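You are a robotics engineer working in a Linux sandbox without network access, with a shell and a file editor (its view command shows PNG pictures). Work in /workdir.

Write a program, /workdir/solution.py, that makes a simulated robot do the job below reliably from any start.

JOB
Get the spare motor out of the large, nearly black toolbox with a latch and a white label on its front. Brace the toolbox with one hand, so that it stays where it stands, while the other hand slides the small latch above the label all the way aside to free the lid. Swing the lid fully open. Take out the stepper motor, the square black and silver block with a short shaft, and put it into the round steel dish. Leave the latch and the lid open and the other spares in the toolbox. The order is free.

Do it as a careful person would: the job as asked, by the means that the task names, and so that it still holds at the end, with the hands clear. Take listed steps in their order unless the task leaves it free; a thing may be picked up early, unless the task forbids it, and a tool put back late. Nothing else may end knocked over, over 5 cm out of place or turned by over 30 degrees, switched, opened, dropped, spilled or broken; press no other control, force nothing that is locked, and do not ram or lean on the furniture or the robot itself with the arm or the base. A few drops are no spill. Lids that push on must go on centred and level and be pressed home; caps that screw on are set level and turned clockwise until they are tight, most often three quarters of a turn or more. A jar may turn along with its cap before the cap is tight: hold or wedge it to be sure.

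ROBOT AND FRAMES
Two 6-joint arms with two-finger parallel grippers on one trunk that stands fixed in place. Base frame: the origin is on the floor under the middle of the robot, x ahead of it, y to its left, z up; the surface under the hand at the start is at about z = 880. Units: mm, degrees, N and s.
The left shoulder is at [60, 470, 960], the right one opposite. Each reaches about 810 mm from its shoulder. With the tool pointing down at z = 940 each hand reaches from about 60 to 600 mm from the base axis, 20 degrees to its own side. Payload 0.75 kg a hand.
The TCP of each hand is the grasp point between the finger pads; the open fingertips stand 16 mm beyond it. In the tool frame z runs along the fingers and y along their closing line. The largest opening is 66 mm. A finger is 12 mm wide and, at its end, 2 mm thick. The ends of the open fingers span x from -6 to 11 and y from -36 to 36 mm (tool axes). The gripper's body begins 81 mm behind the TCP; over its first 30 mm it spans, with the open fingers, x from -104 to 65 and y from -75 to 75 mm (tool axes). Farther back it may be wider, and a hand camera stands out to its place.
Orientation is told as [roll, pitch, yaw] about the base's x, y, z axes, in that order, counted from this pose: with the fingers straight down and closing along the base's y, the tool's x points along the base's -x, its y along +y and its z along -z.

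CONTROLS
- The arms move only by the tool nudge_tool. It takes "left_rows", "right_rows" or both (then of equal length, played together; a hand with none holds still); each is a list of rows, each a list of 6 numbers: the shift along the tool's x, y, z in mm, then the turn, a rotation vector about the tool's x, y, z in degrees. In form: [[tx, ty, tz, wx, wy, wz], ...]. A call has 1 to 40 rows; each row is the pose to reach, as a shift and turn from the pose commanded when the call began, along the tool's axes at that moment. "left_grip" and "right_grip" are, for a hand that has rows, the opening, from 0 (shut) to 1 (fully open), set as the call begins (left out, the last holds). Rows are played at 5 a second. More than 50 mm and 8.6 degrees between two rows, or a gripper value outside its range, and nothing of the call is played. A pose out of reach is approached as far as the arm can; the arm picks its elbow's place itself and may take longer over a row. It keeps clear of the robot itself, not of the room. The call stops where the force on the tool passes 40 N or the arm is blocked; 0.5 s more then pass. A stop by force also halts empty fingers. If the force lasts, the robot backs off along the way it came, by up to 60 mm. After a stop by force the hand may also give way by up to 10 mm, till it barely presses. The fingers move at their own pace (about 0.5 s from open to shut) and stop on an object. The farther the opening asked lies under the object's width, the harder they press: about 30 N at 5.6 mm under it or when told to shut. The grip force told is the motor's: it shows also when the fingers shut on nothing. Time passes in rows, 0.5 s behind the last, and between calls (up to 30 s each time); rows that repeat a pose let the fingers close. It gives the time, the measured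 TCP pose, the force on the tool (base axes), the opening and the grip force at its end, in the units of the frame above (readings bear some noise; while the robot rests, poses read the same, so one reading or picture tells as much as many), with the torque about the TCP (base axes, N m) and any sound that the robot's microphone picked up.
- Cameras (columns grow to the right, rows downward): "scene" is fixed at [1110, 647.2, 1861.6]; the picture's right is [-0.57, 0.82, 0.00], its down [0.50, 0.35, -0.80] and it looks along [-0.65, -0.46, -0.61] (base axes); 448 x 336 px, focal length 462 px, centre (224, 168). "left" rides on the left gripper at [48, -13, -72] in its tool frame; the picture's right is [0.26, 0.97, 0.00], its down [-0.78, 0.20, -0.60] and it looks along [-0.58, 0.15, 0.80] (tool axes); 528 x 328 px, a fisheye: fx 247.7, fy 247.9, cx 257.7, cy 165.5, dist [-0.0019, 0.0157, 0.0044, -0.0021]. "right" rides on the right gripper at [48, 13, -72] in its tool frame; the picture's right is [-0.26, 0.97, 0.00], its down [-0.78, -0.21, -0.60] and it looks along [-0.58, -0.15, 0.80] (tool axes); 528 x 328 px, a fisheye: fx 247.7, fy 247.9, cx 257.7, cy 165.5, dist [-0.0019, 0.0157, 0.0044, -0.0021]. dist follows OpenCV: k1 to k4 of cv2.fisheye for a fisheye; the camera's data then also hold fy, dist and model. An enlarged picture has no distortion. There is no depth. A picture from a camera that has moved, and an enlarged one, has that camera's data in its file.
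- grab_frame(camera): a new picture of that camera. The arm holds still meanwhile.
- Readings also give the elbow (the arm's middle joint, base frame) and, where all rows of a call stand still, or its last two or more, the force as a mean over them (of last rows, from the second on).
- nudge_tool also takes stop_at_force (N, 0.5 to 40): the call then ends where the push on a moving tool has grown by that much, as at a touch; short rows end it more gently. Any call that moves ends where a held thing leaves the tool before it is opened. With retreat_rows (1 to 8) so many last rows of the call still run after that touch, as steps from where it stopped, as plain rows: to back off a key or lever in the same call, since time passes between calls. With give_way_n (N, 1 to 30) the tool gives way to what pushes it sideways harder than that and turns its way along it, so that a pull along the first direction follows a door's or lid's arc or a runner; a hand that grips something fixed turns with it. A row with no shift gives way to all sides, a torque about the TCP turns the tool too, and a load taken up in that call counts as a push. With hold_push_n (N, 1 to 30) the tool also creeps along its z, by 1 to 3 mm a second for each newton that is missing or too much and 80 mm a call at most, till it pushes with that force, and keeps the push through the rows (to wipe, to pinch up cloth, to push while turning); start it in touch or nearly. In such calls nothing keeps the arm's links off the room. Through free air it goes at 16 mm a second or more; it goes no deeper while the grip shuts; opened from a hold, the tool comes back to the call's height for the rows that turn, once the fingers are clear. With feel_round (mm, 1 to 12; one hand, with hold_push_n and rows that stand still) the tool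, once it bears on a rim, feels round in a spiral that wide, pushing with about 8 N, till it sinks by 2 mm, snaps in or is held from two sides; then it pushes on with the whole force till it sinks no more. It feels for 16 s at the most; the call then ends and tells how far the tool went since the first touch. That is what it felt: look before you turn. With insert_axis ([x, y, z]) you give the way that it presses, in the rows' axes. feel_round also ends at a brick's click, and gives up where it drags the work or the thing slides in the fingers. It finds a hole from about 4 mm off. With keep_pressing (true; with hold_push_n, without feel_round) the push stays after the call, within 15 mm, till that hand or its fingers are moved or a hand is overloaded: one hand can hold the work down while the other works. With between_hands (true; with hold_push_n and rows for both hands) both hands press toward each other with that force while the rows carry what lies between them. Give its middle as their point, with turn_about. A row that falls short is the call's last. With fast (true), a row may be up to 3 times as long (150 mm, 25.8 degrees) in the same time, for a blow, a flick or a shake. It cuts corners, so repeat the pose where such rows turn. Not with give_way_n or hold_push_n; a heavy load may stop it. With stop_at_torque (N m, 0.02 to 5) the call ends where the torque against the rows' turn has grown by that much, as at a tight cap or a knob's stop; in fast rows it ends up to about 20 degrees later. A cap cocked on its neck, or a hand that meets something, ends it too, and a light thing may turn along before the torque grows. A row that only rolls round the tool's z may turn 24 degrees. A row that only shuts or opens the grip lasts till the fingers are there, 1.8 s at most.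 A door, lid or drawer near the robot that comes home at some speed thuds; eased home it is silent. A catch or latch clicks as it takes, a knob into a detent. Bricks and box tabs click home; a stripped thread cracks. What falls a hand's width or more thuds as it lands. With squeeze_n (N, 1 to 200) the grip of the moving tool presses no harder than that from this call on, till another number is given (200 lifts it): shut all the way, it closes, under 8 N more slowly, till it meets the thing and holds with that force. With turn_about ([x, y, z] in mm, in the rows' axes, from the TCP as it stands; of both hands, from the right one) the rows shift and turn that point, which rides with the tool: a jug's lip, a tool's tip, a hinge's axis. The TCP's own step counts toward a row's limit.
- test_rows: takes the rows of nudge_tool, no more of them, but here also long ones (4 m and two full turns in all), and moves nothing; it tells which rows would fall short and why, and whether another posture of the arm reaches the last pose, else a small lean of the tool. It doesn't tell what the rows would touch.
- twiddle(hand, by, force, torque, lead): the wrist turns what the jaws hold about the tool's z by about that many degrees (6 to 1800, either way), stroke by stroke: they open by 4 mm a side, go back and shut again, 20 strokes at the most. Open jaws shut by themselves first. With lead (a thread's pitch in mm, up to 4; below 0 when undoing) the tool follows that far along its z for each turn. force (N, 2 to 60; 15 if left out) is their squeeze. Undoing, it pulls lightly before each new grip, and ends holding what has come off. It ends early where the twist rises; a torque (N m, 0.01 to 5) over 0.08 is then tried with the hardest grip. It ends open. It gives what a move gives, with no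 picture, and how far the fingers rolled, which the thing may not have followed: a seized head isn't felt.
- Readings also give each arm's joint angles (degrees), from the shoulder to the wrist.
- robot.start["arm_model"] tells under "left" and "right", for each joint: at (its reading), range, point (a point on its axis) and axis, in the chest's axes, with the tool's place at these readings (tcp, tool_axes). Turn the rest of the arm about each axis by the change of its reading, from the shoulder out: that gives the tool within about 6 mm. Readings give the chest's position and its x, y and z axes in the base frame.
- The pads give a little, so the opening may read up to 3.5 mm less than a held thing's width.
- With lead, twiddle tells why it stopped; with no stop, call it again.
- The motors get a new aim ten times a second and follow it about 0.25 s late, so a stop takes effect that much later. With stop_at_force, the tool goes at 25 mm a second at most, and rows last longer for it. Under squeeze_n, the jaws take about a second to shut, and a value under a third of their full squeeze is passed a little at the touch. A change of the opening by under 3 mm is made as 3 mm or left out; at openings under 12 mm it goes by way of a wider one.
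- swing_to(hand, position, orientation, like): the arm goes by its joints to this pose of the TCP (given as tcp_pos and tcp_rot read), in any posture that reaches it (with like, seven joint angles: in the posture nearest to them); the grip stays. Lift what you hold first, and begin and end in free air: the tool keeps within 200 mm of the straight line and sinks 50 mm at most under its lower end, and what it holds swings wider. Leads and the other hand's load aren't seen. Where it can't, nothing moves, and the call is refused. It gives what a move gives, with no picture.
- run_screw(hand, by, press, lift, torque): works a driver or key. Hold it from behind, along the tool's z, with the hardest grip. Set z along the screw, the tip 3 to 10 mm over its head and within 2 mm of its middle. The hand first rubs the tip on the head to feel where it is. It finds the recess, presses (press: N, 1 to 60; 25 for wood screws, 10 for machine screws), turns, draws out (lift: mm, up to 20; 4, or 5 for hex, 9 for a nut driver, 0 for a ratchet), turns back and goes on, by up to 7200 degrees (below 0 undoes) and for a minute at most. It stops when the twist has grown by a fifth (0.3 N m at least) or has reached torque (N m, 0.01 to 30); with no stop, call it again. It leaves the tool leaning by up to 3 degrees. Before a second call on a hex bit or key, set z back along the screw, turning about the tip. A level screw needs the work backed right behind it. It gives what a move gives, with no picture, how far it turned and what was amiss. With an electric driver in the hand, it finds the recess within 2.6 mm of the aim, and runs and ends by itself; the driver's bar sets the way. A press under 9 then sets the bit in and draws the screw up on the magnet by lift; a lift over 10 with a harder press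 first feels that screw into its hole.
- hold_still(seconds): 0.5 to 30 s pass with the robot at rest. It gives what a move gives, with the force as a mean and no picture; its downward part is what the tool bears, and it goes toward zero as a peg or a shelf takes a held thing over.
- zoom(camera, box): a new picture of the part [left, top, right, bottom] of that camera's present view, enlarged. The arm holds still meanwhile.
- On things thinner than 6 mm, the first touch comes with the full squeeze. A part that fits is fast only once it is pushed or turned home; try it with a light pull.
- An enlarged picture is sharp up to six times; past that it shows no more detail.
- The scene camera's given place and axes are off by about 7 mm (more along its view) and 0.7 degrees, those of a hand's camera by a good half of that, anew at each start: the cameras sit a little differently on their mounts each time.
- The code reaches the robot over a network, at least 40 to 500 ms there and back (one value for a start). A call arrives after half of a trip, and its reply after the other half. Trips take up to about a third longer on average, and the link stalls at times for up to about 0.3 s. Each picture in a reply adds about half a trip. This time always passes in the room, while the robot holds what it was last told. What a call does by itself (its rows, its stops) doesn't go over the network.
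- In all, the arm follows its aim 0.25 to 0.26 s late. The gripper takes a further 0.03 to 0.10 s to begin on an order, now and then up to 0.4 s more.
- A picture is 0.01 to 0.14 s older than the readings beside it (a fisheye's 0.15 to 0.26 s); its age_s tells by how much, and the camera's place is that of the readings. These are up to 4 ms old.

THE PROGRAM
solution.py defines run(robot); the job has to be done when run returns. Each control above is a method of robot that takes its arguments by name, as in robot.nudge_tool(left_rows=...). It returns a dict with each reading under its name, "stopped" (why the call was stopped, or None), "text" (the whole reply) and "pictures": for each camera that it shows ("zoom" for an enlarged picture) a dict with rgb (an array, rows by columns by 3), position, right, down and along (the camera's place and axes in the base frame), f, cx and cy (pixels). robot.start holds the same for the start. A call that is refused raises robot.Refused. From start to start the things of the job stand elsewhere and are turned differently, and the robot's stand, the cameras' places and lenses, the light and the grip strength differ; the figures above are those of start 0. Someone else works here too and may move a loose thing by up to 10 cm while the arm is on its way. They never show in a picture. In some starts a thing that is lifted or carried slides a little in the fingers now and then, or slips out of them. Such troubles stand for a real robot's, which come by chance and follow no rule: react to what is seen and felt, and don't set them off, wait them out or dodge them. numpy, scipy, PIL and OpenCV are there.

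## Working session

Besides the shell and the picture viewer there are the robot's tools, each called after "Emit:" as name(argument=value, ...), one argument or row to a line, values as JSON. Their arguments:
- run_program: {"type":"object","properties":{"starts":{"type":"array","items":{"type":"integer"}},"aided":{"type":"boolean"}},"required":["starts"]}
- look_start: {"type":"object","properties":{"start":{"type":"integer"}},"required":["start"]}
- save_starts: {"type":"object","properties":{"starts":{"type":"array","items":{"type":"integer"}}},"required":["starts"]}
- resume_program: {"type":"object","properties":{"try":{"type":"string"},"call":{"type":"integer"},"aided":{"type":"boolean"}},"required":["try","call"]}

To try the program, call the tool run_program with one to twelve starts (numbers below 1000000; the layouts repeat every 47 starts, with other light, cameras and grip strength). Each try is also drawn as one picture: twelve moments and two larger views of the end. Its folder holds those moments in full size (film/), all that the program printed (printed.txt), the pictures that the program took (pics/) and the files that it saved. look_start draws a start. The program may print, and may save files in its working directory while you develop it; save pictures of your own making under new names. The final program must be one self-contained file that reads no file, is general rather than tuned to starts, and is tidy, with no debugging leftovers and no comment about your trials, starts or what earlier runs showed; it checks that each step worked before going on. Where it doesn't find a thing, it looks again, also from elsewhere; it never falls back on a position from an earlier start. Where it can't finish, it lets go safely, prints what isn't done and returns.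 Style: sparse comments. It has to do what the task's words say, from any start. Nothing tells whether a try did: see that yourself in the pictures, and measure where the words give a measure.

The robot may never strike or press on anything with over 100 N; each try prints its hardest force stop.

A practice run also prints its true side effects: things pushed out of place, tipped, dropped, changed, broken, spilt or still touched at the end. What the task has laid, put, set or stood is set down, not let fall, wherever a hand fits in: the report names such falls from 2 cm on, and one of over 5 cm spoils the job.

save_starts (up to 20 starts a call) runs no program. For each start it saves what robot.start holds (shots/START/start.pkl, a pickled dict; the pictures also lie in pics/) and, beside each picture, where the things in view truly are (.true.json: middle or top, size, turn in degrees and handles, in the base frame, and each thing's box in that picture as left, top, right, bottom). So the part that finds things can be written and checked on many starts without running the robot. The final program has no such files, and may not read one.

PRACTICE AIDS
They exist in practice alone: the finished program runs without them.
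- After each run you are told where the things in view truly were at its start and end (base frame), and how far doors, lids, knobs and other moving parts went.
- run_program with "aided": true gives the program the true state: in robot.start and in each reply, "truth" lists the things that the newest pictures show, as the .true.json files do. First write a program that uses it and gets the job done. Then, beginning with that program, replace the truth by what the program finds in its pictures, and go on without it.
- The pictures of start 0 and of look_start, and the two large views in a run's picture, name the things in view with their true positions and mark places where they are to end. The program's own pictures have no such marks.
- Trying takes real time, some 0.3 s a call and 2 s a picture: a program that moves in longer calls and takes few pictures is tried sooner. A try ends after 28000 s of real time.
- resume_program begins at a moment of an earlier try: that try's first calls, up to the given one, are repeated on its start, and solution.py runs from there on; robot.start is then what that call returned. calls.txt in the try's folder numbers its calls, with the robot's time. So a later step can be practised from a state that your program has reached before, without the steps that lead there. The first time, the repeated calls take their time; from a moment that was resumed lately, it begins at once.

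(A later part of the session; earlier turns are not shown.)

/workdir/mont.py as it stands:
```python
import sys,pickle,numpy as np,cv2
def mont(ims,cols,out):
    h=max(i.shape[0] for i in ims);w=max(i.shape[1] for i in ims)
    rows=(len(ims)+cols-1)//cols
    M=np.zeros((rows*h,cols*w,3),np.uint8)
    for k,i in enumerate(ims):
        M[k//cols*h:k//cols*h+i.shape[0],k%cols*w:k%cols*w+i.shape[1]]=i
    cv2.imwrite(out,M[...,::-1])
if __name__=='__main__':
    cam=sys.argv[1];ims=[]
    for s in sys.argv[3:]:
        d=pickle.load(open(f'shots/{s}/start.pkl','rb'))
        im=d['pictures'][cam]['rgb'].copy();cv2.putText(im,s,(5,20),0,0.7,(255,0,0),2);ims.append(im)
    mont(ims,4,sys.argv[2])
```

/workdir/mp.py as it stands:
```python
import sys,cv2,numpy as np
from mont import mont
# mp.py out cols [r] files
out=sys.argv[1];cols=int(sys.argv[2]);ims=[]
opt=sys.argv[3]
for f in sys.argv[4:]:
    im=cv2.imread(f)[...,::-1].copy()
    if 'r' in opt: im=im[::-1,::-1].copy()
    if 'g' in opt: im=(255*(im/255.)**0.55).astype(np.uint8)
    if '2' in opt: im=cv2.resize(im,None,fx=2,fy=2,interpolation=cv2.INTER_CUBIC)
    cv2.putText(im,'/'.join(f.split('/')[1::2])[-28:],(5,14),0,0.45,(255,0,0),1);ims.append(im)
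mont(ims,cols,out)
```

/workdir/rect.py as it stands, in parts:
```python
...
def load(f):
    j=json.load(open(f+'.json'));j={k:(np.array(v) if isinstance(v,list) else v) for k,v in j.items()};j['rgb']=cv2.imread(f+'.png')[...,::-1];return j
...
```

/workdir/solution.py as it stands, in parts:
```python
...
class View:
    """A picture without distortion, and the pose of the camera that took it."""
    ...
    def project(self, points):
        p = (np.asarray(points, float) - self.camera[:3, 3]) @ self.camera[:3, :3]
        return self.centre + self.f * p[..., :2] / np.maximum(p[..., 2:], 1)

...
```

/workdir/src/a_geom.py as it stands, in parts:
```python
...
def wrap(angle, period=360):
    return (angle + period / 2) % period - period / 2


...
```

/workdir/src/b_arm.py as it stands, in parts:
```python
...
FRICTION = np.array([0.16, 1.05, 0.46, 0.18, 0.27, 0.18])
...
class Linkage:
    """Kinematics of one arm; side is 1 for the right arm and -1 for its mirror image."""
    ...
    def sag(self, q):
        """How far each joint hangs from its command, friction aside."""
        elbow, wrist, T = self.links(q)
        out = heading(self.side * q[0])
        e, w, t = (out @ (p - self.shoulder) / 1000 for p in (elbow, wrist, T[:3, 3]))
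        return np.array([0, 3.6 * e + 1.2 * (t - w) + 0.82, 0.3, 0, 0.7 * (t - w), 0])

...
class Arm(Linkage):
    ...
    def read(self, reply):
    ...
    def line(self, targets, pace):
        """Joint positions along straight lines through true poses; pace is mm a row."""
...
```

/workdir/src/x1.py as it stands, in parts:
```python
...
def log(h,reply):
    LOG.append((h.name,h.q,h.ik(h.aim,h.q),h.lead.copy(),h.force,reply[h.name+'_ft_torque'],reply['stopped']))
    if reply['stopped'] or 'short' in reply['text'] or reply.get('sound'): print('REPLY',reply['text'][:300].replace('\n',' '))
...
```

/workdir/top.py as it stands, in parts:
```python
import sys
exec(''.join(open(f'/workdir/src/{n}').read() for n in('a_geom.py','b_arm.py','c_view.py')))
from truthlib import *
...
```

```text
41 yaw -172 latch l (78, 37) e0.0 | brace (-126, 55) [ 24 -20] e0.0 q2 64 | lid l (90, 20, -90) -60 e0.0 0.3s
20 yaw -167 latch l (78, 37) e0.0 | brace (-136, 55) [ 24 -20] e0.0 q2 95 | lid l (90, 20, -90) -48 e0.3 0.3s
27 yaw -156 latch l (71, 37) e0.0 | brace (-148, 55) [ 24 -20] e0.0 q2 71 | lid l (82, 20, -90) -60 e0.0 0.3s
42 yaw -154 latch l (71, 37) e0.1 | brace (-152, 55) [ 24 -20] e0.0 q2 86 | lid l (82, 20, -90) -48 e0.7 0.3s
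40 yaw -146 latch l (57, 37) e0.0 | brace (-160, 55) [0 0] e0.0 q2 87 | lid l (74, 20, -90) -60 e0.2 0.4s
17 yaw -145 latch l (64, 37) e0.1 | brace (-164, 55) [ 48 -20] e0.0 q2 87 | lid l (114, 14, 90) -48 e1.0 0.3s
24 yaw -136 latch l (85, 44) e0.2 | brace (-150, 55) [48  0] e0.0 q2 110 | lid r (106, 20, -90) -60 e0.1 0.8s
19 yaw -134 latch l (85, 44) e0.1 | brace (-141, 45) [ 24 -20] e0.0 q2 119 | lid l (98, 14, 90) -60 e0.3 0.7s
 7 yaw -131 latch l (85, 44) e0.4 | brace (-145, 55) [48  0] e0.0 q2 104 | lid l (98, 20, 90) -60 e0.1 0.8s
34 yaw -121 latch l (85, 44) e0.1 | brace (-166, 45) [ 72 -20] e0.0 q2 94 | lid r (130, 14, -90) -48 e0.0 0.8s
15 yaw -114 latch l (78, 37) e0.0 | brace (-165, 45) [ 48 -20] e0.0 q2 114 | lid l (82, 20, 90) -60 e0.0 0.8s
22 yaw -105 latch l (78, 37) e0.0 | brace (178, 55) [24 20] e0.0 q2 82 | lid l (82, 14, 90) -60 e0.0 0.9s
10 yaw -103 latch l (64, 37) e0.2 | brace (170, 45) [ 72 -40] e0.0 q2 108 | lid r (98, 14, -90) -48 e0.0 1.0s
 5 yaw  -99 latch l (71, 31) e0.0 | brace (165, 55) [48  0] e0.0 q2 71 | lid r (114, 14, -90) -48 e0.3 0.7s
30 yaw  -95 latch r (78, 37) e0.0 | brace (4, 45) [-72 -20] e0.0 q2 71 | lid r (90, 20, -90) -60 e0.0 0.4s
 8 yaw  -92 latch l (78, 37) e0.0 | brace (165, 55) [48 20] e0.0 q2 76 | lid l (82, 14, 90) -60 e0.0 1.1s
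 9 yaw  -91 latch r (78, 37) e0.0 | brace (13, 45) [-96 -20] e0.0 q2 68 | lid r (98, 14, -90) -48 e0.0 0.4s
23 yaw  -91 latch r (78, 37) e0.0 | brace (7, 45) [-72 -20] e0.0 q2 72 | lid r (98, 20, -90) -60 e0.0 0.5s
12 yaw  -87 latch r (78, 37) e0.0 | brace (-1, 55) [-24   0] e0.0 q2 82 | lid l (90, 20, 90) -60 e0.0 0.7s
36 yaw  -81 latch r (78, 37) e0.0 | brace (20, 55) [-96 -20] e0.0 q2 70 | lid r (90, 20, -90) -60 e0.0 0.3s
 0 yaw  -74 latch r (78, 37) e0.0 | brace (22, 55) [-72   0] e0.0 q2 70 | lid r (90, 20, -90) -60 e0.0 0.4s
 4 yaw  -72 latch r (78, 37) e0.0 | brace (13, 55) [-48   0] e0.0 q2 78 | lid r (90, 20, -90) -60 e0.0 0.4s
28 yaw  -71 latch r (78, 37) e0.0 | brace (11, 45) [-48   0] e0.0 q2 63 | lid r (90, 20, -90) -60 e0.0 0.3s
16 yaw  -70 latch r (78, 37) e0.0 | brace (6, 45) [-48   0] e0.0 q2 63 | lid r (90, 20, -90) -60 e0.0 0.3s
35 yaw  -69 latch r (78, 37) e0.0 | brace (17, 55) [-72   0] e0.0 q2 94 | lid r (98, 20, -90) -60 e0.1 0.5s
14 yaw  -68 latch r (78, 37) e0.0 | brace (16, 55) [-96 -20] e0.0 q2 67 | lid r (90, 20, -90) -60 e0.0 0.3s
11 yaw  -65 latch r (71, 37) e0.0 | brace (3, 45) [-72 -20] e0.0 q2 65 | lid r (82, 20, -90) -60 e0.0 0.3s
13 yaw  -65 latch r (71, 37) e0.0 | brace (8, 45) [-72   0] e0.0 q2 68 | lid r (82, 20, -90) -60 e0.0 0.3s
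46 yaw  -64 latch r (71, 37) e0.2 | brace (-15, 36) [-96 -40] e0.2 q2 59 | lid r (82, 14, -90) -48 e1.0 0.3s
44 yaw  -62 latch r (64, 37) e0.0 | brace (14, 45) [-96   0] e0.1 q2 61 | lid r (82, 20, -90) -60 e0.3 0.3s
18 yaw  -58 latch r (64, 37) e0.1 | brace (11, 45) [-96   0] e0.2 q2 59 | lid r (74, 14, -90) -48 e0.4 0.3s
29 yaw  -58 latch r (71, 37) e0.0 | brace (1, 55) [-72   0] e0.0 q2 68 | lid r (82, 20, -90) -60 e0.0 0.3s
33 yaw  -53 latch r (57, 37) e0.3 | brace (0, 36) [-72  20] e0.6 q2 55 | lid r (66, 20, -90) -60 e0.0 0.3s
37 yaw  -53 latch r (71, 37) e0.1 | brace (-1, 55) [-48   0] e0.0 q2 72 | lid r (82, 20, -90) -60 e0.0 0.3s
 6 yaw  -44 latch r (50, 37) e0.4 | brace (-12, 45) [-96   0] e0.3 q2 58 | lid r (106, 20, 90) -60 e0.2 0.3s
26 yaw  -43 latch r (50, 37) e0.5 | brace (-7, 45) [-96  20] e0.3 q2 58 | lid r (106, 20, 90) -60 e0.1 0.3s
 3 yaw  -42 latch r (85, 44) e0.9 | brace (-7, 36) [-72   0] e0.7 q2 54 | lid r (106, 14, 90) -60 e0.0 0.3s
31 yaw  -34 latch r (85, 44) e0.6 | brace (-22, 45) [-96   0] e0.1 q2 62 | lid r (98, 20, 90) -60 e0.2 0.3s
32 yaw  -28 latch r (85, 37) e0.1 | brace (-31, 45) [-96   0] e0.3 q2 58 | lid r (98, 20, 90) -60 e0.0 0.3s
 1 yaw    0 latch r (78, 37) e0.0 | brace (-55, 36) [-48   0] e0.4 q2 57 | lid r (90, 20, 90) -60 e0.0 0.3s
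45 yaw    5 latch r (78, 37) e0.0 | brace (-60, 55) [0 0] e0.0 q2 69 | lid r (90, 20, 90) -60 e0.0 0.3s
25 yaw   10 latch r (78, 37) e0.0 | brace (-67, 45) [-24   0] e0.0 q2 63 | lid r (90, 20, 90) -60 e0.0 0.3s
 2 yaw   19 latch r (78, 37) e0.0 | brace (-76, 45) [-24 -20] e0.0 q2 64 | lid r (90, 20, 90) -60 e0.0 0.3s
43 yaw   24 found no way to the latch| lid r (66, 20, 90) -60 e0.1 0.3s
38 yaw   30 latch r (36, 31) e0.6 | brace (-74, 45) [-24   0] e0.1 q2 62 | lid r (58, 14, 90) -60 e0.4 0.3s
[array([48.07, -4.9 , 59.89, -1.45, 97.04,  2.53]), array([ 38.53, -12.93,  68.67,   3.05,  96.41,  -5.37])]
```

Emit:
run_program(
  starts=[21,42,19,15,46,38],
  aided=true,
)

```text
start 21: the program ran to its end; ended at 95 s after 69 calls; force stops 0; side effects: none; picture: runs/014_start21/film.png
truly, at the start (base frame, mm): spares case middle [419.0, -8.0, 924.0], turned 172.0 degrees; spares case latch middle [429.0, 62.0, 965.0], slid to 0.0 (shut 0.0, open 26.0); spares case lid middle [418.0, -11.0, 977.0], turned to -0.0 degrees (shut 0.0, open 96.0); steel parts dish middle [303.0, 271.0, 901.0], turned -139.0 degrees; glass wash jar middle [540.0, 570.0, 925.0], turned -90.0 degrees; frame corner middle [551.0, 257.0, 889.0], turned -90.0 degrees
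truly, at the end (base frame, mm): spares case middle [392.0, -22.0, 924.0], turned 178.0 degrees; spares case latch middle [394.0, 49.0, 965.0], slid to 0.1 (shut 0.0, open 26.0); spares case lid middle [392.0, -25.0, 977.0], turned to 0.0 degrees (shut 0.0, open 96.0); steel parts dish middle [303.0, 271.0, 901.0], turned -139.0 degrees; frame corner middle [551.0, 257.0, 889.0], turned -90.0 degrees; blue test cube middle [722.0, 48.0, 890.0], turned -90.0 degrees; white test cube middle [738.0, 90.0, 890.0], turned -65.0 degrees; orange test cube middle [725.0, 135.0, 890.0], turned -40.0 degrees; braided cable middle [784.0, -117.0, 931.0]; power bank middle [782.0, -102.0, 904.0], turned -90.0 degrees
truly, parts that move: spares case latch slides from 0 (shut) to 26 (open) mm: 0 at the start, 0 to 0.1 on the way, 0.1 at the end; spares case lid turns from 0 (shut) to 96 (open) degrees: -0 at the start, -0 to -0 on the way, 0 at the end; frame corner screw turns from 0 (shut) to 1440 (open) degrees: 0 at the start, 0 to 0 on the way, 0 at the end; filament dryer dial turns from 0 (shut) to 180 (open) degrees: 0 at the start, 0 to 0 on the way, 0 at the end; printer door turns from 0 (shut) to 100 (open) degrees: 57.1 at the start, 57.1 to 57.1 on the way, 57.1 at the end
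ok

start 42: the program ran to its end; ended at 102 s after 71 calls; force stops 0; side effects: none; picture: runs/014_start42/film.png
truly, at the start (base frame, mm): spares case middle [419.0, -28.0, 924.0], turned -154.0 degrees; spares case latch middle [388.0, 36.0, 965.0], slid to 0.0 (shut 0.0, open 26.0); spares case lid middle [420.0, -30.0, 977.0], turned to -0.0 degrees (shut 0.0, open 96.0); steel parts dish middle [490.0, 182.0, 901.0], turned 89.0 degrees
truly, at the end (base frame, mm): spares case middle [425.0, -38.0, 924.0], turned -152.0 degrees; spares case latch middle [388.0, 23.0, 965.0], slid to 4.4 (shut 0.0, open 26.0); spares case lid middle [426.0, -40.0, 977.0], turned to -0.0 degrees (shut 0.0, open 96.0); steel parts dish middle [490.0, 182.0, 901.0], turned 89.0 degrees
truly, parts that move: spares case latch slides from 0 (shut) to 26 (open) mm: 0 at the start, 0 to 4.4 on the way, 4.4 at the end; spares case lid turns from 0 (shut) to 96 (open) degrees: -0 at the start, -0 to -0 on the way, -0 at the end; frame corner screw turns from 0 (shut) to 1440 (open) degrees: -0 at the start, -0 to -0 on the way, -0 at the end
ok

start 19: the program ran to its end; ended at 133 s after 71 calls; force stops 0; side effects: none; picture: runs/014_start19/film.png
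truly, at the start (base frame, mm): spares case middle [339.0, -119.0, 924.0], turned -134.0 degrees; spares case latch middle [288.0, -70.0, 965.0], slid to 0.0 (shut 0.0, open 26.0); spares case lid middle [341.0, -121.0, 977.0], turned to -0.0 degrees (shut 0.0, open 96.0); steel parts dish middle [450.0, 137.0, 901.0], turned 65.0 degrees; glass wash jar middle [540.0, 570.0, 925.0], turned -90.0 degrees; frame corner middle [551.0, 328.0, 889.0], turned -90.0 degrees
truly, at the end (base frame, mm): spares case middle [339.0, -120.0, 924.0], turned -133.0 degrees; spares case latch middle [270.0, -90.0, 965.0], slid to 26.0 (shut 0.0, open 26.0); spares case lid middle [401.0, -179.0, 1034.0], turned to 96.0 degrees (shut 0.0, open 96.0); stepper motor middle [381.0, -45.0, 912.0], turned -127.0 degrees; steel parts dish middle [450.0, 137.0, 901.0], turned 65.0 degrees; small blower housing middle [345.0, -83.0, 888.0], turned -141.0 degrees; belt idler middle [382.0, -129.0, 887.0], turned -133.0 degrees; belt idler middle [405.0, -107.0, 887.0], turned -133.0 degrees; belt idler middle [429.0, -82.0, 887.0], turned -133.0 degrees; glass wash jar middle [540.0, 570.0, 925.0], turned -90.0 degrees; frame corner middle [551.0, 328.0, 889.0], turned -90.0 degrees
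truly, parts that move: spares case latch slides from 0 (shut) to 26 (open) mm: 0 at the start, 0 to 26 on the way, 26 at the end; spares case lid turns from 0 (shut) to 96 (open) degrees: -0 at the start, -0 to 96 on the way, 96 at the end; frame corner screw turns from 0 (shut) to 1440 (open) degrees: -0 at the start, -0 to -0 on the way, -0 at the end; printer door turns from 0 (shut) to 100 (open) degrees: 57.1 at the start, 57.1 to 57.1 on the way, 57.1 at the end
ok

start 15: the program ran to its end; ended at 120 s after 75 calls; force stops 0; side effects: none; picture: runs/014_start15/film.png
truly, at the start (base frame, mm): spares case middle [384.0, -85.0, 924.0], turned -114.0 degrees; spares case latch middle [320.0, -56.0, 965.0], slid to 0.0 (shut 0.0, open 26.0); spares case lid middle [387.0, -86.0, 977.0], turned to -0.0 degrees (shut 0.0, open 96.0); steel parts dish middle [373.0, 180.0, 901.0], turned -114.0 degrees; glass wash jar middle [540.0, 420.0, 925.0], turned -90.0 degrees; wire brush middle [540.0, 640.0, 900.0], turned -87.0 degrees; frame corner middle [551.0, 304.0, 889.0], turned -90.0 degrees; empty spool middle [655.0, 485.0, 903.0], turned -82.0 degrees
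truly, at the end (base frame, mm): spares case middle [374.0, -86.0, 924.0], turned -105.0 degrees; spares case latch middle [300.0, -88.0, 965.0], slid to 21.4 (shut 0.0, open 26.0); spares case lid middle [376.0, -87.0, 977.0], turned to 0.0 degrees (shut 0.0, open 96.0); steel parts dish middle [373.0, 180.0, 901.0], turned -114.0 degrees
truly, parts that move: spares case latch slides from 0 (shut) to 26 (open) mm: 0 at the start, 0 to 21.4 on the way, 21.4 at the end; spares case lid turns from 0 (shut) to 96 (open) degrees: -0 at the start, -0 to 0.4 on the way, 0 at the end; frame corner screw turns from 0 (shut) to 1440 (open) degrees: -0 at the start, -0 to -0 on the way, -0 at the end
ok

start 46: the program ran to its end; ended at 54 s after 45 calls; force stops 0; side effects: none; picture: runs/014_start46/film.png
truly, at the start (base frame, mm): spares case middle [582.0, -105.0, 924.0], turned -64.0 degrees; spares case latch middle [518.0, -135.0, 965.0], slid to 0.0 (shut 0.0, open 26.0); spares case lid middle [584.0, -104.0, 977.0], turned to -0.0 degrees (shut 0.0, open 96.0); steel parts dish middle [403.0, 129.0, 901.0], turned 11.0 degrees; glass wash jar middle [590.0, 470.0, 925.0], turned -90.0 degrees; wire brush middle [590.0, 690.0, 900.0], turned -87.0 degrees; frame corner middle [644.0, 300.0, 889.0], turned -90.0 degrees
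truly, at the end (base frame, mm): spares case middle [592.0, -126.0, 924.0], turned -57.0 degrees; spares case latch middle [532.0, -164.0, 965.0], slid to 0.1 (shut 0.0, open 26.0); spares case lid middle [594.0, -125.0, 977.0], turned to -0.0 degrees (shut 0.0, open 96.0); steel parts dish middle [403.0, 129.0, 901.0], turned 11.0 degrees; blue test cube middle [772.0, -52.0, 890.0], turned -90.0 degrees; braided cable middle [834.0, -217.0, 931.0]; white test cube middle [788.0, -10.0, 890.0], turned -65.0 degrees; power bank middle [832.0, -202.0, 904.0], turned -90.0 degrees; orange test cube middle [775.0, 35.0, 890.0], turned -40.0 degrees; glass wash jar middle [590.0, 470.0, 925.0], turned -90.0 degrees; wire brush middle [590.0, 690.0, 900.0], turned -87.0 degrees; printer door middle [793.0, -471.0, 1053.0], turned to 57.1 degrees (shut 0.0, open 100.0); nozzle box lid middle [828.0, -426.0, 894.0], turned -103.0 degrees; round rubber mat middle [810.0, -446.0, 882.0], turned -90.0 degrees
truly, parts that move: spares case latch slides from 0 (shut) to 26 (open) mm: 0 at the start, 0 to 0.1 on the way, 0.1 at the end; spares case lid turns from 0 (shut) to 96 (open) degrees: -0 at the start, -0 to -0 on the way, -0 at the end; printer door turns from 0 (shut) to 100 (open) degrees: 57.1 at the start, 57.1 to 57.1 on the way, 57.1 at the end; printer menu dial turns from 0 (shut) to 240 (open) degrees: 0 at the start, 0 to 0 on the way, 0 at the end
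Moved('the label is not where it was')

start 38: the program ran to its end; ended at 88 s after 58 calls; force stops 0; side effects: none; picture: runs/014_start38/film.png
truly, at the start (base frame, mm): spares case middle [561.0, 20.0, 924.0], turned 30.0 degrees; spares case latch middle [597.0, -41.0, 965.0], slid to 0.0 (shut 0.0, open 26.0); spares case lid middle [560.0, 22.0, 977.0], turned to -0.0 degrees (shut 0.0, open 96.0); steel parts dish middle [298.0, 104.0, 901.0], turned -8.0 degrees; glass wash jar middle [540.0, 470.0, 925.0], turned -90.0 degrees; frame corner middle [506.0, 300.0, 889.0], turned -90.0 degrees; wire brush middle [540.0, 690.0, 900.0], turned -87.0 degrees; empty spool middle [655.0, 535.0, 903.0], turned -82.0 degrees
truly, at the end (base frame, mm): spares case middle [573.0, -5.0, 924.0], turned 42.0 degrees; spares case latch middle [621.0, -58.0, 965.0], slid to 0.0 (shut 0.0, open 26.0); spares case lid middle [571.0, -3.0, 977.0], turned to 0.0 degrees (shut 0.0, open 96.0); steel parts dish middle [298.0, 104.0, 901.0], turned -8.0 degrees; blue test cube middle [722.0, -52.0, 890.0], turned -90.0 degrees; orange test cube middle [725.0, 35.0, 890.0], turned -40.0 degrees; white test cube middle [738.0, -10.0, 890.0], turned -65.0 degrees; glass wash jar middle [540.0, 470.0, 925.0], turned -90.0 degrees; frame corner screw middle [475.0, 322.0, 902.0], turned to 0.0 degrees (shut 0.0, open 1440.0); frame corner middle [506.0, 300.0, 889.0], turned -90.0 degrees; filament dryer cord middle [809.0, 141.0, 891.0]; battery charger middle [864.0, -10.0, 901.0], turned -90.0 degrees; wire brush middle [540.0, 690.0, 900.0], turned -87.0 degrees; filament dryer plug middle [862.0, 170.0, 925.0], turned 0.0 degrees; empty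 spool middle [655.0, 535.0, 903.0], turned -82.0 degrees
truly, parts that move: spares case latch slides from 0 (shut) to 26 (open) mm: 0 at the start, 0 to 0 on the way, 0 at the end; spares case lid turns from 0 (shut) to 96 (open) degrees: -0 at the start, -0 to 0.4 on the way, 0 at the end; frame corner screw turns from 0 (shut) to 1440 (open) degrees: 0 at the start, 0 to 0 on the way, 0 at the end; left belt tension knob turns from 0 (shut) to 180 (open) degrees: 180 at the start, 180 to 180 on the way, 180 at the end; printer menu dial turns from 0 (shut) to 240 (open) degrees: 0 at the start, 0 to 0 on the way, 0 at the end; printer door turns from 0 (shut) to 100 (open) degrees: 57.1 at the start, 57.1 to 57.1 on the way, 57.1 at the end; side camera turns from -40 (shut) to 40 (open) degrees: -0 at the start, -0 to -0 on the way, -0 at the end; filament dryer dial turns from 0 (shut) to 180 (open) degrees: 0 at the start, 0 to 0 on the way, 0 at the end
Failed('found no way to get a view')
```

```bash
cd /workdir && for s in 21 42 46; do echo "## $s"; grep -v '^  File\|^    ' runs/014_start$s/out.txt | sed 's/  */ /g' | head -42; done
```

```text
## 21
calib right [ 2.9 1.2 -1.4] [1. 1.]
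calib left [ 1.2 -1.7 0.1] [1. 0.97]
== survey
== close
== latch
plan to the latch 0.0
plan to brace the toolbox 0.2
latch left (78, 37, 0) brace (-117, 55, 0) [ 24 -20 105]
fix left off [ 3. -0.3 1.3] turn [2.2 1. 2.3]
fix left off [-0.9 -0.9 -2.5] turn [-0.4 0. 0.3]
 touch 18 [ 0.5 -0.4 3.5] [-0.2 0.5 -1.2]
 touch 12 [ 0.5 -1.1 5.7] [ 1.8 3.4 -3. ]
 touch 6 [ 1.1 -0.4 6.2] [ 1.5 3. -3.3]
 bear [-0. -0. -6.5] [-6. -9.2 0. ] [ 0.2 1.1 -2.5]
 bear [ -0. -0. -13.] [ 0.9 0.4 -0.3] [ 1.5 3.2 -9.8]
fix left off [1.1 1.3 2.4] turn [-0.2 -0.2 -0.2]
 latch [-18.9 -68.2 78.2] 0.0 [ 20.1 -10.9 -1.9]
 latch [-16.3 -68.2 77.4] 0.8 [ 19.3 -10. -1.8]
 latch [-12.8 -68.3 77.5] 1.2 [20.2 -9.2 -0.6]
 latch [-10.4 -68.4 77.4] 0.7 [21.1 -9.4 -1.4]
 latch [ -9.1 -68.5 78.5] 0.8 [ 21.5 -10. -1.5]
 latch [ -5.2 -67.8 78.6] 1.8 [ 21.6 -10.1 -1.6]
 latch [ -2.4 -67.4 79. ] 2.1 [ 20. -10.4 -1.3]
 latch [ 1.8 -67.5 79.3] 2.1 [ 20.7 -10.1 -1.4]
 latch [ 4.5 -67.6 79.4] 1.0 [ 19.9 -10.7 -2.1]
 latch [ 6. -67.9 79.5] 0.8 [20.1 -9.9 -1.6]
 latch [ 9.2 -68.1 79.9] 1.7 [19.8 -9.9 -0.8]
 latch [ 11.7 -67.9 79.8] 1.9 [19.6 -9.2 -2.3]
 latch [ 15.7 -68. 79.8] 2.0 [ 19.5 -10.3 -1.3]
 latch [ 18.4 -68.2 79.8] 1.3 [20. -9.8 -2.1]
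 latch [ 21. -68. 80.1] 1.2 [19.1 -9.9 -1. ]
 latch [ 23.6 -68.1 79.9] 0.8 [18.7 -9.8 -0.4]
 bear [-0. -0. -6.5] [-0.7 -0.9 -6. ] [ 1. 2.3 -4.3]
== latched
fix left off [-33.2 4.7 -1.5] turn [-0.2 0.2 7.7]
== lid
plan to the lid's lip 0.2
lid left (98, 20, -90) -60
fix left off [-14.9 -6.3 1.9] turn [-0.2 1.5 -1.4]
fix left off [ 7.3 -0.3 -2.4] turn [-0.2 0. -0.2]
== ajar
== inside
## 42
calib right [-0.6 -2.3 8.2] [1. 1.]
calib left [ 2.9 4.1 -2.1] [0.39 1. ]
== survey
== close
== latch
plan to the latch 0.2
plan to brace the toolbox 0.2
latch left (71, 37, 0) brace (-152, 55, 0) [ 24 -20 105]
fix left off [-11.5 -4. -1.7] turn [ 1.9 0.4 -1.7]
fix left off [ 0.8 -0.8 -2.2] turn [-0.3 -0. -0.5]
 touch 18 [ 0.2 -0.7 3.9] [ 1. 2.3 -2.3]
 touch 12 [ 0.4 -0.8 4.1] [ 1. 2.5 -2.4]
 touch 6 [ 0.6 -1.2 3.9] [ 0.9 2.6 -2.3]
 touch 0 [ 1.1 -0.5 8.1] [ 1.1 2.9 -4.1]
 bear [-0. -0. -6.5] [ 3.9 8.8 13.7] [-0.3 -0.5 -6.2]
 bear [ -0. -0. -13.] [-0.4 -0.3 11.4] [ 0.4 0.6 -13.1]
fix left off [-0.7 2.2 -0.1] turn [-0. 0.3 -0.2]
 latch [-20. -67.6 81.8] 0.0 [ 5.8 -1.3 6. ]
 latch [-19.8 -67.7 81.7] 1.4 [11.1 -2.5 3.3]
 bear [ 1.8 0.9 -13. ] [-7.7 -8.6 11.3] [ 3.3 3.1 -13.8]
 latch [-18.1 -68.2 80.6] 3.3 [13.2 -1.6 4.3]
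 latch [-16.5 -68.8 80. ] 4.6 [9.8 3. 3.2]
 latch [-14.2 -68.9 79.6] 5.8 [14.1 -0.1 2.7]
 bear [ 3.6 1.8 -13. ] [ 1.1 5.9 23.8] [ 5. 4.1 -13.8]
 latch [-12.9 -70. 79.6] 6.7 [ 24.5 -10.4 -4.9]
 latch [-12.9 -69.9 79.7] 8.0 [ 7.9 9.2 -1.4]
 bear [ 5.3 2.6 -13. ] [-3.5 3.7 23.3] [ 6.8 5. -14. ]
 latch [-12.6 -69.8 79.6] 9.8 [-0.6 16.6 -3.1]
 latch [-12.4 -69.7 79.7] 11.5 [ 4.1 13.6 -2.3]
 latch [-11.3 -70.2 79.6] 13.2 [ 1. 19.4 -3.5]
 latch [-10.5 -70.1 79.7] 14.4 [15.1 8.7 4.2]
 latch [ -9.2 -69.9 79.9] 15.8 [20.5 3.4 2. ]
 latch [ -0.3 -71.1 79.6] 17.0 [24.6 0.4 1.9]
 bear [-0. -0. -6.5] [ 0.2 -1.1 13.3] [ 0.3 2.9 -7.2]
== latched
fix left off [-7.5 -5.6 0.1] turn [ 0.1 -0. 5.9]
== lid
plan to the lid's lip 0.9
lid left (82, 20, -90) -60
fix left off [ 5.1 -7.5 9.2] turn [-0.9 -0.8 0.3]
fix left off [ 5.9 1.8 -0.7] turn [-0.5 -0.5 0.4]
== ajar
## 46
calib right [ 2.2 2.8 -6.5] [1. 0.66]
calib left [3.4 1.2 2.8] [1. 1.]
== survey
== close
== latch
plan to the latch 1.4
plan to brace the toolbox 1.9
latch right (71, 37, 0) brace (-15, 36, 0) [-96 -40 105]
fix right off [3. 0.9 4.5] turn [-3.3 -0.6 1.7]
fix right off [ 1.4 -0.7 -1.6] turn [-0.3 0. -0.2]
 touch 18 [0.7 0.9 9.7] [ 1.6 -3.1 -1. ]
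 bear [-0. -0. -6.5] [ 1.2 -1.6 4. ] [-0.2 -0.5 -1.7]
 bear [ -0. -0. -13.] [ 7.4 -6.8 2.5] [ 1.7 -3.4 -6.3]
fix right off [-3.1 -1.1 -0.1] turn [ 0.1 0.1 -0. ]
 latch [-16.9 -68.3 81.2] 0.0 [0. 2.4 2.2]
 latch [-12.1 -68.1 78.1] 0.2 [6.4 8.4 1.3]
 latch [ -9.8 -69. 81. ] 0.2 [10.6 14.7 -3.1]
 latch [ -7.9 -68.4 82.6] 0.9 [-3. 1.3 2.3]
 latch [ -4.1 -67.7 81.5] 1.7 [-2.3 2.8 2.5]
 latch [ 1.9 -66.6 81.7] 2.1 [ 3.3 7.6 -0.5]
 latch [ 7.9 -67.4 81.5] 1.6 [11.5 15.6 -2.8]
 latch [ 13.1 -67.7 82.3] 1.2 [11.8 15.1 -4.1]
 latch [ 16.4 -67.1 82.9] 1.0 [10.2 14. -4.4]
 latch [ 22.1 -66.8 83.3] 1.7 [10.7 13.3 -2.8]
 bear [-0. -0. -6.5] [-1.9 1.3 -5.7] [ 1.6 -3.4 -1.4]
== latched
fix right off [ 14.7 -26.9 0.8] turn [ 0.1 -0.3 7.1]
== lid
plan to the lid's lip 1.1
lid right (74, 14, -90) -60
fix right off [ 7.9 -6.5 5.4] turn [-0.4 -0.5 -0.8]
Traceback (most recent call last):
<run_path>.Moved: the label is not where it was
```

```bash
cd /workdir && cat > fr.py <<'E'
import sys,pickle
exec(''.join(open(f'/workdir/src/{n}').read() for n in('a_geom.py','b_arm.py')))
from mont import mont
W=260;ims=[]
for f in sys.argv[1:]:
  L=pickle.load(open(f+'/log.pkl','rb'));row=[np.full((W//2+40,W,3),255,np.uint8) for _ in range(6)]
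  for n,(name,q,aim,lead,F,T,st) in enumerate(L):
    if aim is None or st: continue
    k=Linkage(1 if name=='right' else -1);s=wrap(aim-q)+k.sag(q)
    for i in range(6):
        c=(255,0,0) if name=='right' else (0,0,255);p=(int(n*W/70),int(85-s[i]*(35 if i==1 else 55)))
        if lead[i]>.9: cv2.circle(row[i],p,2,c,-1)
        elif lead[i]<-.9: cv2.circle(row[i],p,3,c,1)
  for i in range(6):
    for v in(-1,0,1): y=int(85-v*FRICTION[i]*(35 if i==1 else 55));cv2.line(row[i],(0,y),(W,y),(0,160,0))
    cv2.rectangle(row[i],(0,0),(W-1,169),(0,0,0));cv2.putText(row[i],f[-2:]+f' j{i}',(5,12),0,.4,(0,0,0))
  ims+=row
mont(ims,6,'v/a.png')
E
python3 fr.py runs/014_start*
```

```text
(no output)
```

View /workdir/v/a.png

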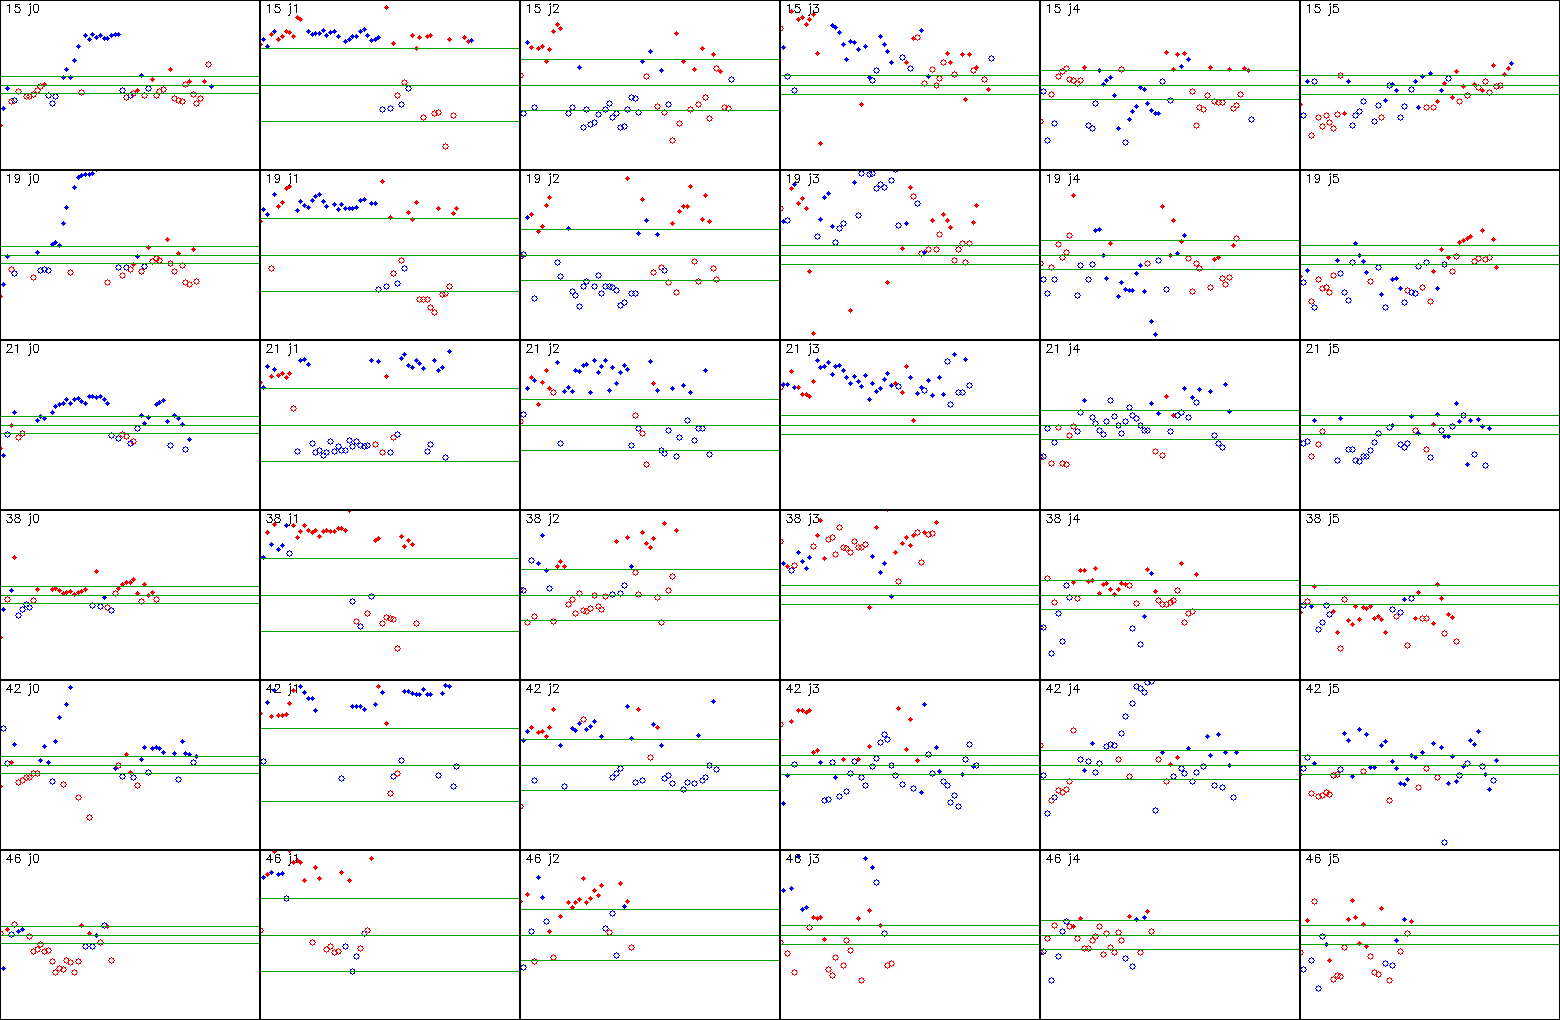

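```bash
cd /workdir && for s in 15 38 19; do echo "## $s"; grep -v '^  File\|^    \|^plan\|^==' runs/014_start$s/out.txt | sed 's/  */ /g' | head -44 | cut -c1-70| paste - - ; done; python3 mp.py v/a.png 4 r runs/014_start42/pics/00[12]_zoom.png runs/014_start46/pics/00[12]_zoom.png
```

```text
## 15
calib right [-0. -0.1 -1.6] [1. 1.]	calib left [-6.4 -0.9 2.9] [0.97 1. ]
latch left (78, 37, 0) brace (-165, 45, 0) [ 48 -20 105]	fix left off [ 7.8 -2.7 9.4] turn [ 1.9 -3.1 -0.8]
fix left off [-0.9 -0.5 -2. ] turn [ 0.1 -0.1 -0.2]	 touch 18 [ 2.7 -1.5 2. ] [-1. 1.6 0.3]
 touch 12 [ 2.7 -1.1 3. ] [-1. 1.4 0.3]	 touch 6 [ 1.6 -1.5 2.5] [-0.5 1.4 0.4]
 touch 0 [ 1.8 -1.1 3.2] [-0.1 2.1 -0.3]	 touch -6 [ 3.3 -0.5 4.5] [-0.5 2.2 -0.7]
 touch -12 [ 3.5 0.5 10.4] [ 0.4 3.4 -4.6]	 bear [-0. -0. -6.5] [ 3.4 3.1 11.5] [-0.8 0.1 -6.5]
 bear [ -0. -0. -13.] [ 4.1 2.3 17.9] [ 3.6 5. -13.2]	fix left off [-1.4 2.4 -1.3] turn [ 0.2 0.2 -0. ]
 latch [-19.9 -69.1 79.6] 0.0 [-4.6 18.5 0. ]	 latch [-14.4 -68.6 80.2] 1.1 [-3. 17.6 -1. ]
 latch [ -9.9 -69.4 79.6] 0.5 [-2.7 17.8 -0.6]	 latch [ -8.8 -67.4 79.9] 0.6 [-3.2 22.6 -0.9]
 latch [ -7.8 -67.1 79.7] 2.3 [-2.9 24.7 -0.7]	 bear [ 1. 2.3 -13. ] [-4.8 -4.8 15.5] [ 2. 5.5 -11.9]
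 latch [ -3. -67.2 79.5] 4.2 [-1.2 21.1 -0.9]	 latch [ 0.6 -67.4 79.7] 3.4 [-1.5 25.9 -2.1]
 latch [ 3.4 -67.1 79.5] 3.5 [-1.8 25.5 -1.2]	 latch [ 7.5 -67.2 80.4] 3.7 [-2. 25.6 -1.9]
 latch [ 10.9 -66.7 80.4] 3.2 [-2.8 25. -2.1]	 latch [ 12.9 -66.5 80.7] 2.4 [-2.4 26.7 -1.2]
 latch [ 15.1 -66.2 80.6] 2.5 [-1.9 26.7 -1. ]	 latch [ 18.3 -66. 80.6] 3.1 [-0.1 25.4 -1.1]
 latch [ 20.8 -65.8 80.5] 2.9 [-0.9 25.1 -1.5]	 latch [ 23.1 -65.9 80.5] 3.3 [-1. 20.9 0.6]
 bear [-0. -0. -6.5] [-7.7 -5.2 3. ] [ 1.2 3.5 -5.8]	fix left off [ -1.9 -13.3 1.1] turn [-0.2 -0.1 2.2]
lid right (98, 20, -90) -60	fix right off [-6.1 26.5 16.2] turn [ 0.4 -3.4 5.3]
fix right off [-2.2 3.1 -0.5] turn [-0.3 0.2 0.5]	view left (51, 45, -135) [ 0. -60. 340.]
## 38
calib right [-0.3 4.1 -3.2] [1. 1.]	calib left [1.2 2.2 2. ] [0.97 1. ]
latch right (36, 31, 0) brace (-74, 45, 0) [-24 0 105]	fix right off [ 3.7 -5.9 -5.5] turn [-1.3 -0.5 -2.6]
fix right off [1.8 2.3 4. ] turn [ 0.6 -0.8 -0.2]	 touch 18 [-0.8 -0.7 3.6] [ 1.1 -1. -1.3]
 touch 12 [-0.1 -0. 7.5] [ 3.4 -3.5 -3.2]	 bear [-0. -0. -6.5] [ 3.3 -2.8 5.1] [ 1. -1.4 -3.5]
 bear [ -0. -0. -13.] [-5.3 4.9 -2.8] [ 5.8 -6. -10.4]	fix right off [-3.9 -1.6 0.2] turn [-0. 0.3 0.2]
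 latch [-17.2 -70.2 88.2] 2.0 [-21. -10.1 -0.7]	 latch [-12.5 -69.9 91.9] 1.9 [-21.2 -10.7 -0.9]
 latch [ -8.2 -69.9 94.5] 1.3 [-21.8 -11.7 -1.3]	 latch [ -4.8 -68.8 96. ] 0.5 [-23.7 -12.1 -2. ]
 latch [ -1. -68.9 98.3] 2.0 [-24.7 -12.6 -2. ]	 latch [ 2.6 -69. 100.8] 1.8 [-26. -11.9 -3.6]
 latch [ 6.1 -68.8 103.4] 1.7 [-26. -12.8 -2.2]	 latch [ 10.1 -68.8 107.6] 2.3 [-25.4 -13.9 -2.8]
 latch [ 13.9 -69.3 111.5] 2.3 [-25.9 -12.6 -3.9]	 latch [ 17.8 -69.6 115.3] 2.1 [-26.8 -13. -3. ]
 latch [ 21.9 -69.7 119.5] 1.4 [-27.3 -13.5 -3.9]	 bear [-0. -0. -6.5] [-1.9 1.7 -7.6] [ 3.8 -4.2 -4.8]
fix right off [5.1 7.9 0.6] turn [-0. -0.1 0.5]	lid right (58, 14, 90) -60
fix right off [ -2.4 0.2 -11. ] turn [-1.7 2.1 -0.2]	fix right off [-0. 4.1 2.4] turn [ 0.6 -0.6 -0.2]
Traceback (most recent call last):	<run_path>.Failed: found no way to get a view
## 19
calib right [ 5.8 -2.5 -2.5] [1. 1.]	calib left [ 1.9 -1.5 4.8] [0.97 1. ]
latch left (85, 44, 0) brace (-141, 45, 0) [ 24 -20 105]	fix left off [-9.1 -3.9 6.2] turn [-2.4 4.3 2.5]
fix left off [ 0.5 1.3 -1. ] turn [-0.3 -0.4 -0. ]	 touch 18 [ 1.8 -1.4 1.4] [-0.9 1.4 0.3]
 touch 12 [ 1.4 -1.6 2.4] [ 0.2 3.2 -1. ]	 touch 6 [ 2.6 -0.3 8.1] [ 0.4 4.3 -4. ]
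 bear [-0. -0. -6.5] [0.5 1.2 9.1] [-0.2 -0.6 -4.5]	 bear [ -0. -0. -13.] [ 0.6 7.4 18.4] [ -0. -0.3 -11. ]
fix left off [-0.7 1.6 -1.3] turn [ 0.2 0. -0.2]	 latch [-17.4 -68.9 80. ] 0.5 [-3.8 15.7 -2.6]
 latch [-13.6 -68.7 80.9] 0.0 [-1.9 17.2 -1.5]	 latch [ -9.5 -69.4 80.4] 0.2 [-2.8 17.4 -2.1]
 latch [ -9.3 -67.3 80.4] 0.5 [-1.2 20.1 -1.3]	 latch [ -8.7 -67.1 80.2] 2.4 [ 0.4 12.9 0.4]
 bear [ 1.8 1.8 -13. ] [-4.2 0.4 16.9] [ 3. 4.4 -12.4]	 latch [ -7.3 -67.1 80.3] 4.3 [ 2.7 12.5 3. ]
 latch [ -4.3 -66.9 80.2] 5.7 [ 1.3 23.3 -1. ]	 latch [ -1.7 -67. 80.5] 6.1 [ 2.4 23. -1. ]
 latch [ 2.6 -67. 80.2] 6.9 [ 3.3 21.8 -3.3]	 latch [ 7.1 -67. 80.3] 6.9 [ 2.2 24.9 -2.3]
 latch [ 10.9 -66.9 80.3] 6.7 [ 3.1 18.5 0.3]	 latch [ 15.3 -66.7 80.3] 6.8 [ 3. 22.5 -1.6]
 latch [ 17.8 -66.9 80.4] 6.3 [ 2.9 25. -2. ]	 latch [ 17.9 -66.8 80.4] 6.6 [ 2. 27.7 -2.6]
 bear [ 3.4 3.5 -13. ] [-1.9 -1.4 25.4] [ 3.6 4.7 -11. ]	 latch [ 18.2 -66.7 80.4] 8.2 [ 4.4 23.6 -2. ]
 latch [ 18.3 -66.6 80.5] 9.9 [ 4.9 28.7 -0.9]	 bear [-0. -0. -6.5] [-1.2 2.9 7.2] [ 0.2 1.3 -4.8]
fix left off [ 0.9 -4.5 1.7] turn [-0.1 -0. 0.6]	lid right (114, 20, -90) -60
fix right off [ -0.2 -6.1 -12.3] turn [-1. 4.2 -0.2]	fix right off [-1.2 -0.2 -1.1] turn [ 0.5 -0.1 -0.1]
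view right (-139, 60, 90) [ 80. -60. 340.]	
```

View /workdir/v/a.png

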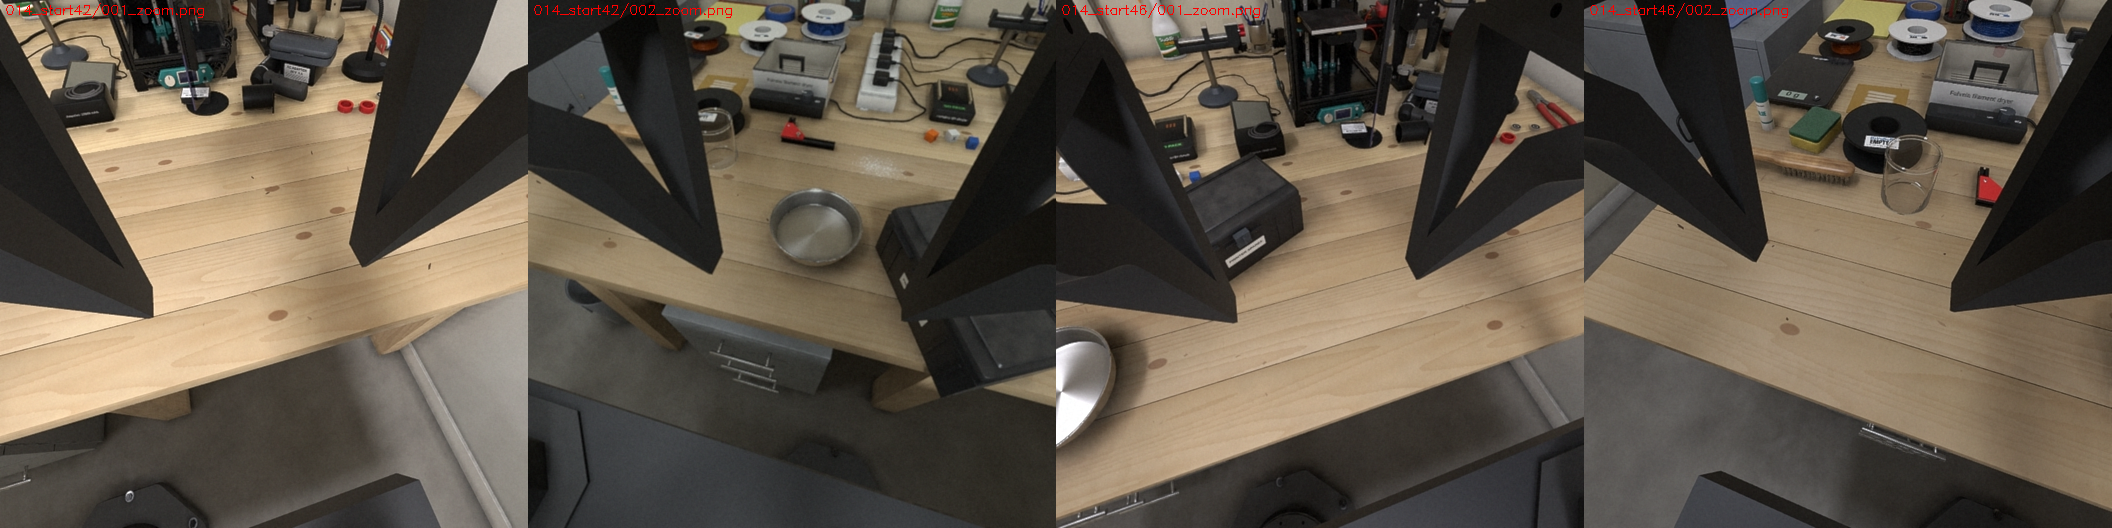

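```bash
cd /workdir && cat > kept.py <<'E'
import pickle,cv2,numpy as np,glob,re
exec(open('/workdir/solution.py').read())
DEBUG=False
def kept(folder):
    K=pickle.load(open(folder+'/kept.pkl','rb'))
    for k in K:
        k['pic']['rgb']=cv2.imdecode(k['pic']['rgb'],1);k['view']=View(k['pic'],k['camera']);k['view'].hidden=cv2.imdecode(k['hidden'],0)
        k['T']={t['name']:t for t in k['truth'] or []};k['folder']=folder
    return K
def bright(im,top=None,g=.6):
    im=np.asarray(im,np.float32);return np.ascontiguousarray((np.clip(im/(top or 255),0,1)**g*255).astype(np.uint8))
def draw(im,view,pts,col=(255,0,0),s=1,r=1):
    for u in view.project(np.reshape(pts,(-1,3))):
        if np.abs(u).max()<5000: cv2.circle(im,tuple(((u+.5)*s*16-8).round().astype(int)),r*16,col,-1,cv2.LINE_AA,4)
    return im
from mont import mont
E
python3 - <<'E'
exec(open('/workdir/kept.py').read())
K=kept('runs/014_start19');ims=[cv2.resize(bright(k['view'].rgb),None,fx=1.6,fy=1.6,interpolation=cv2.INTER_CUBIC) for k in K[-2:]]
mont(ims,2,'v/a.png')
E
```

```text
(no output)
```

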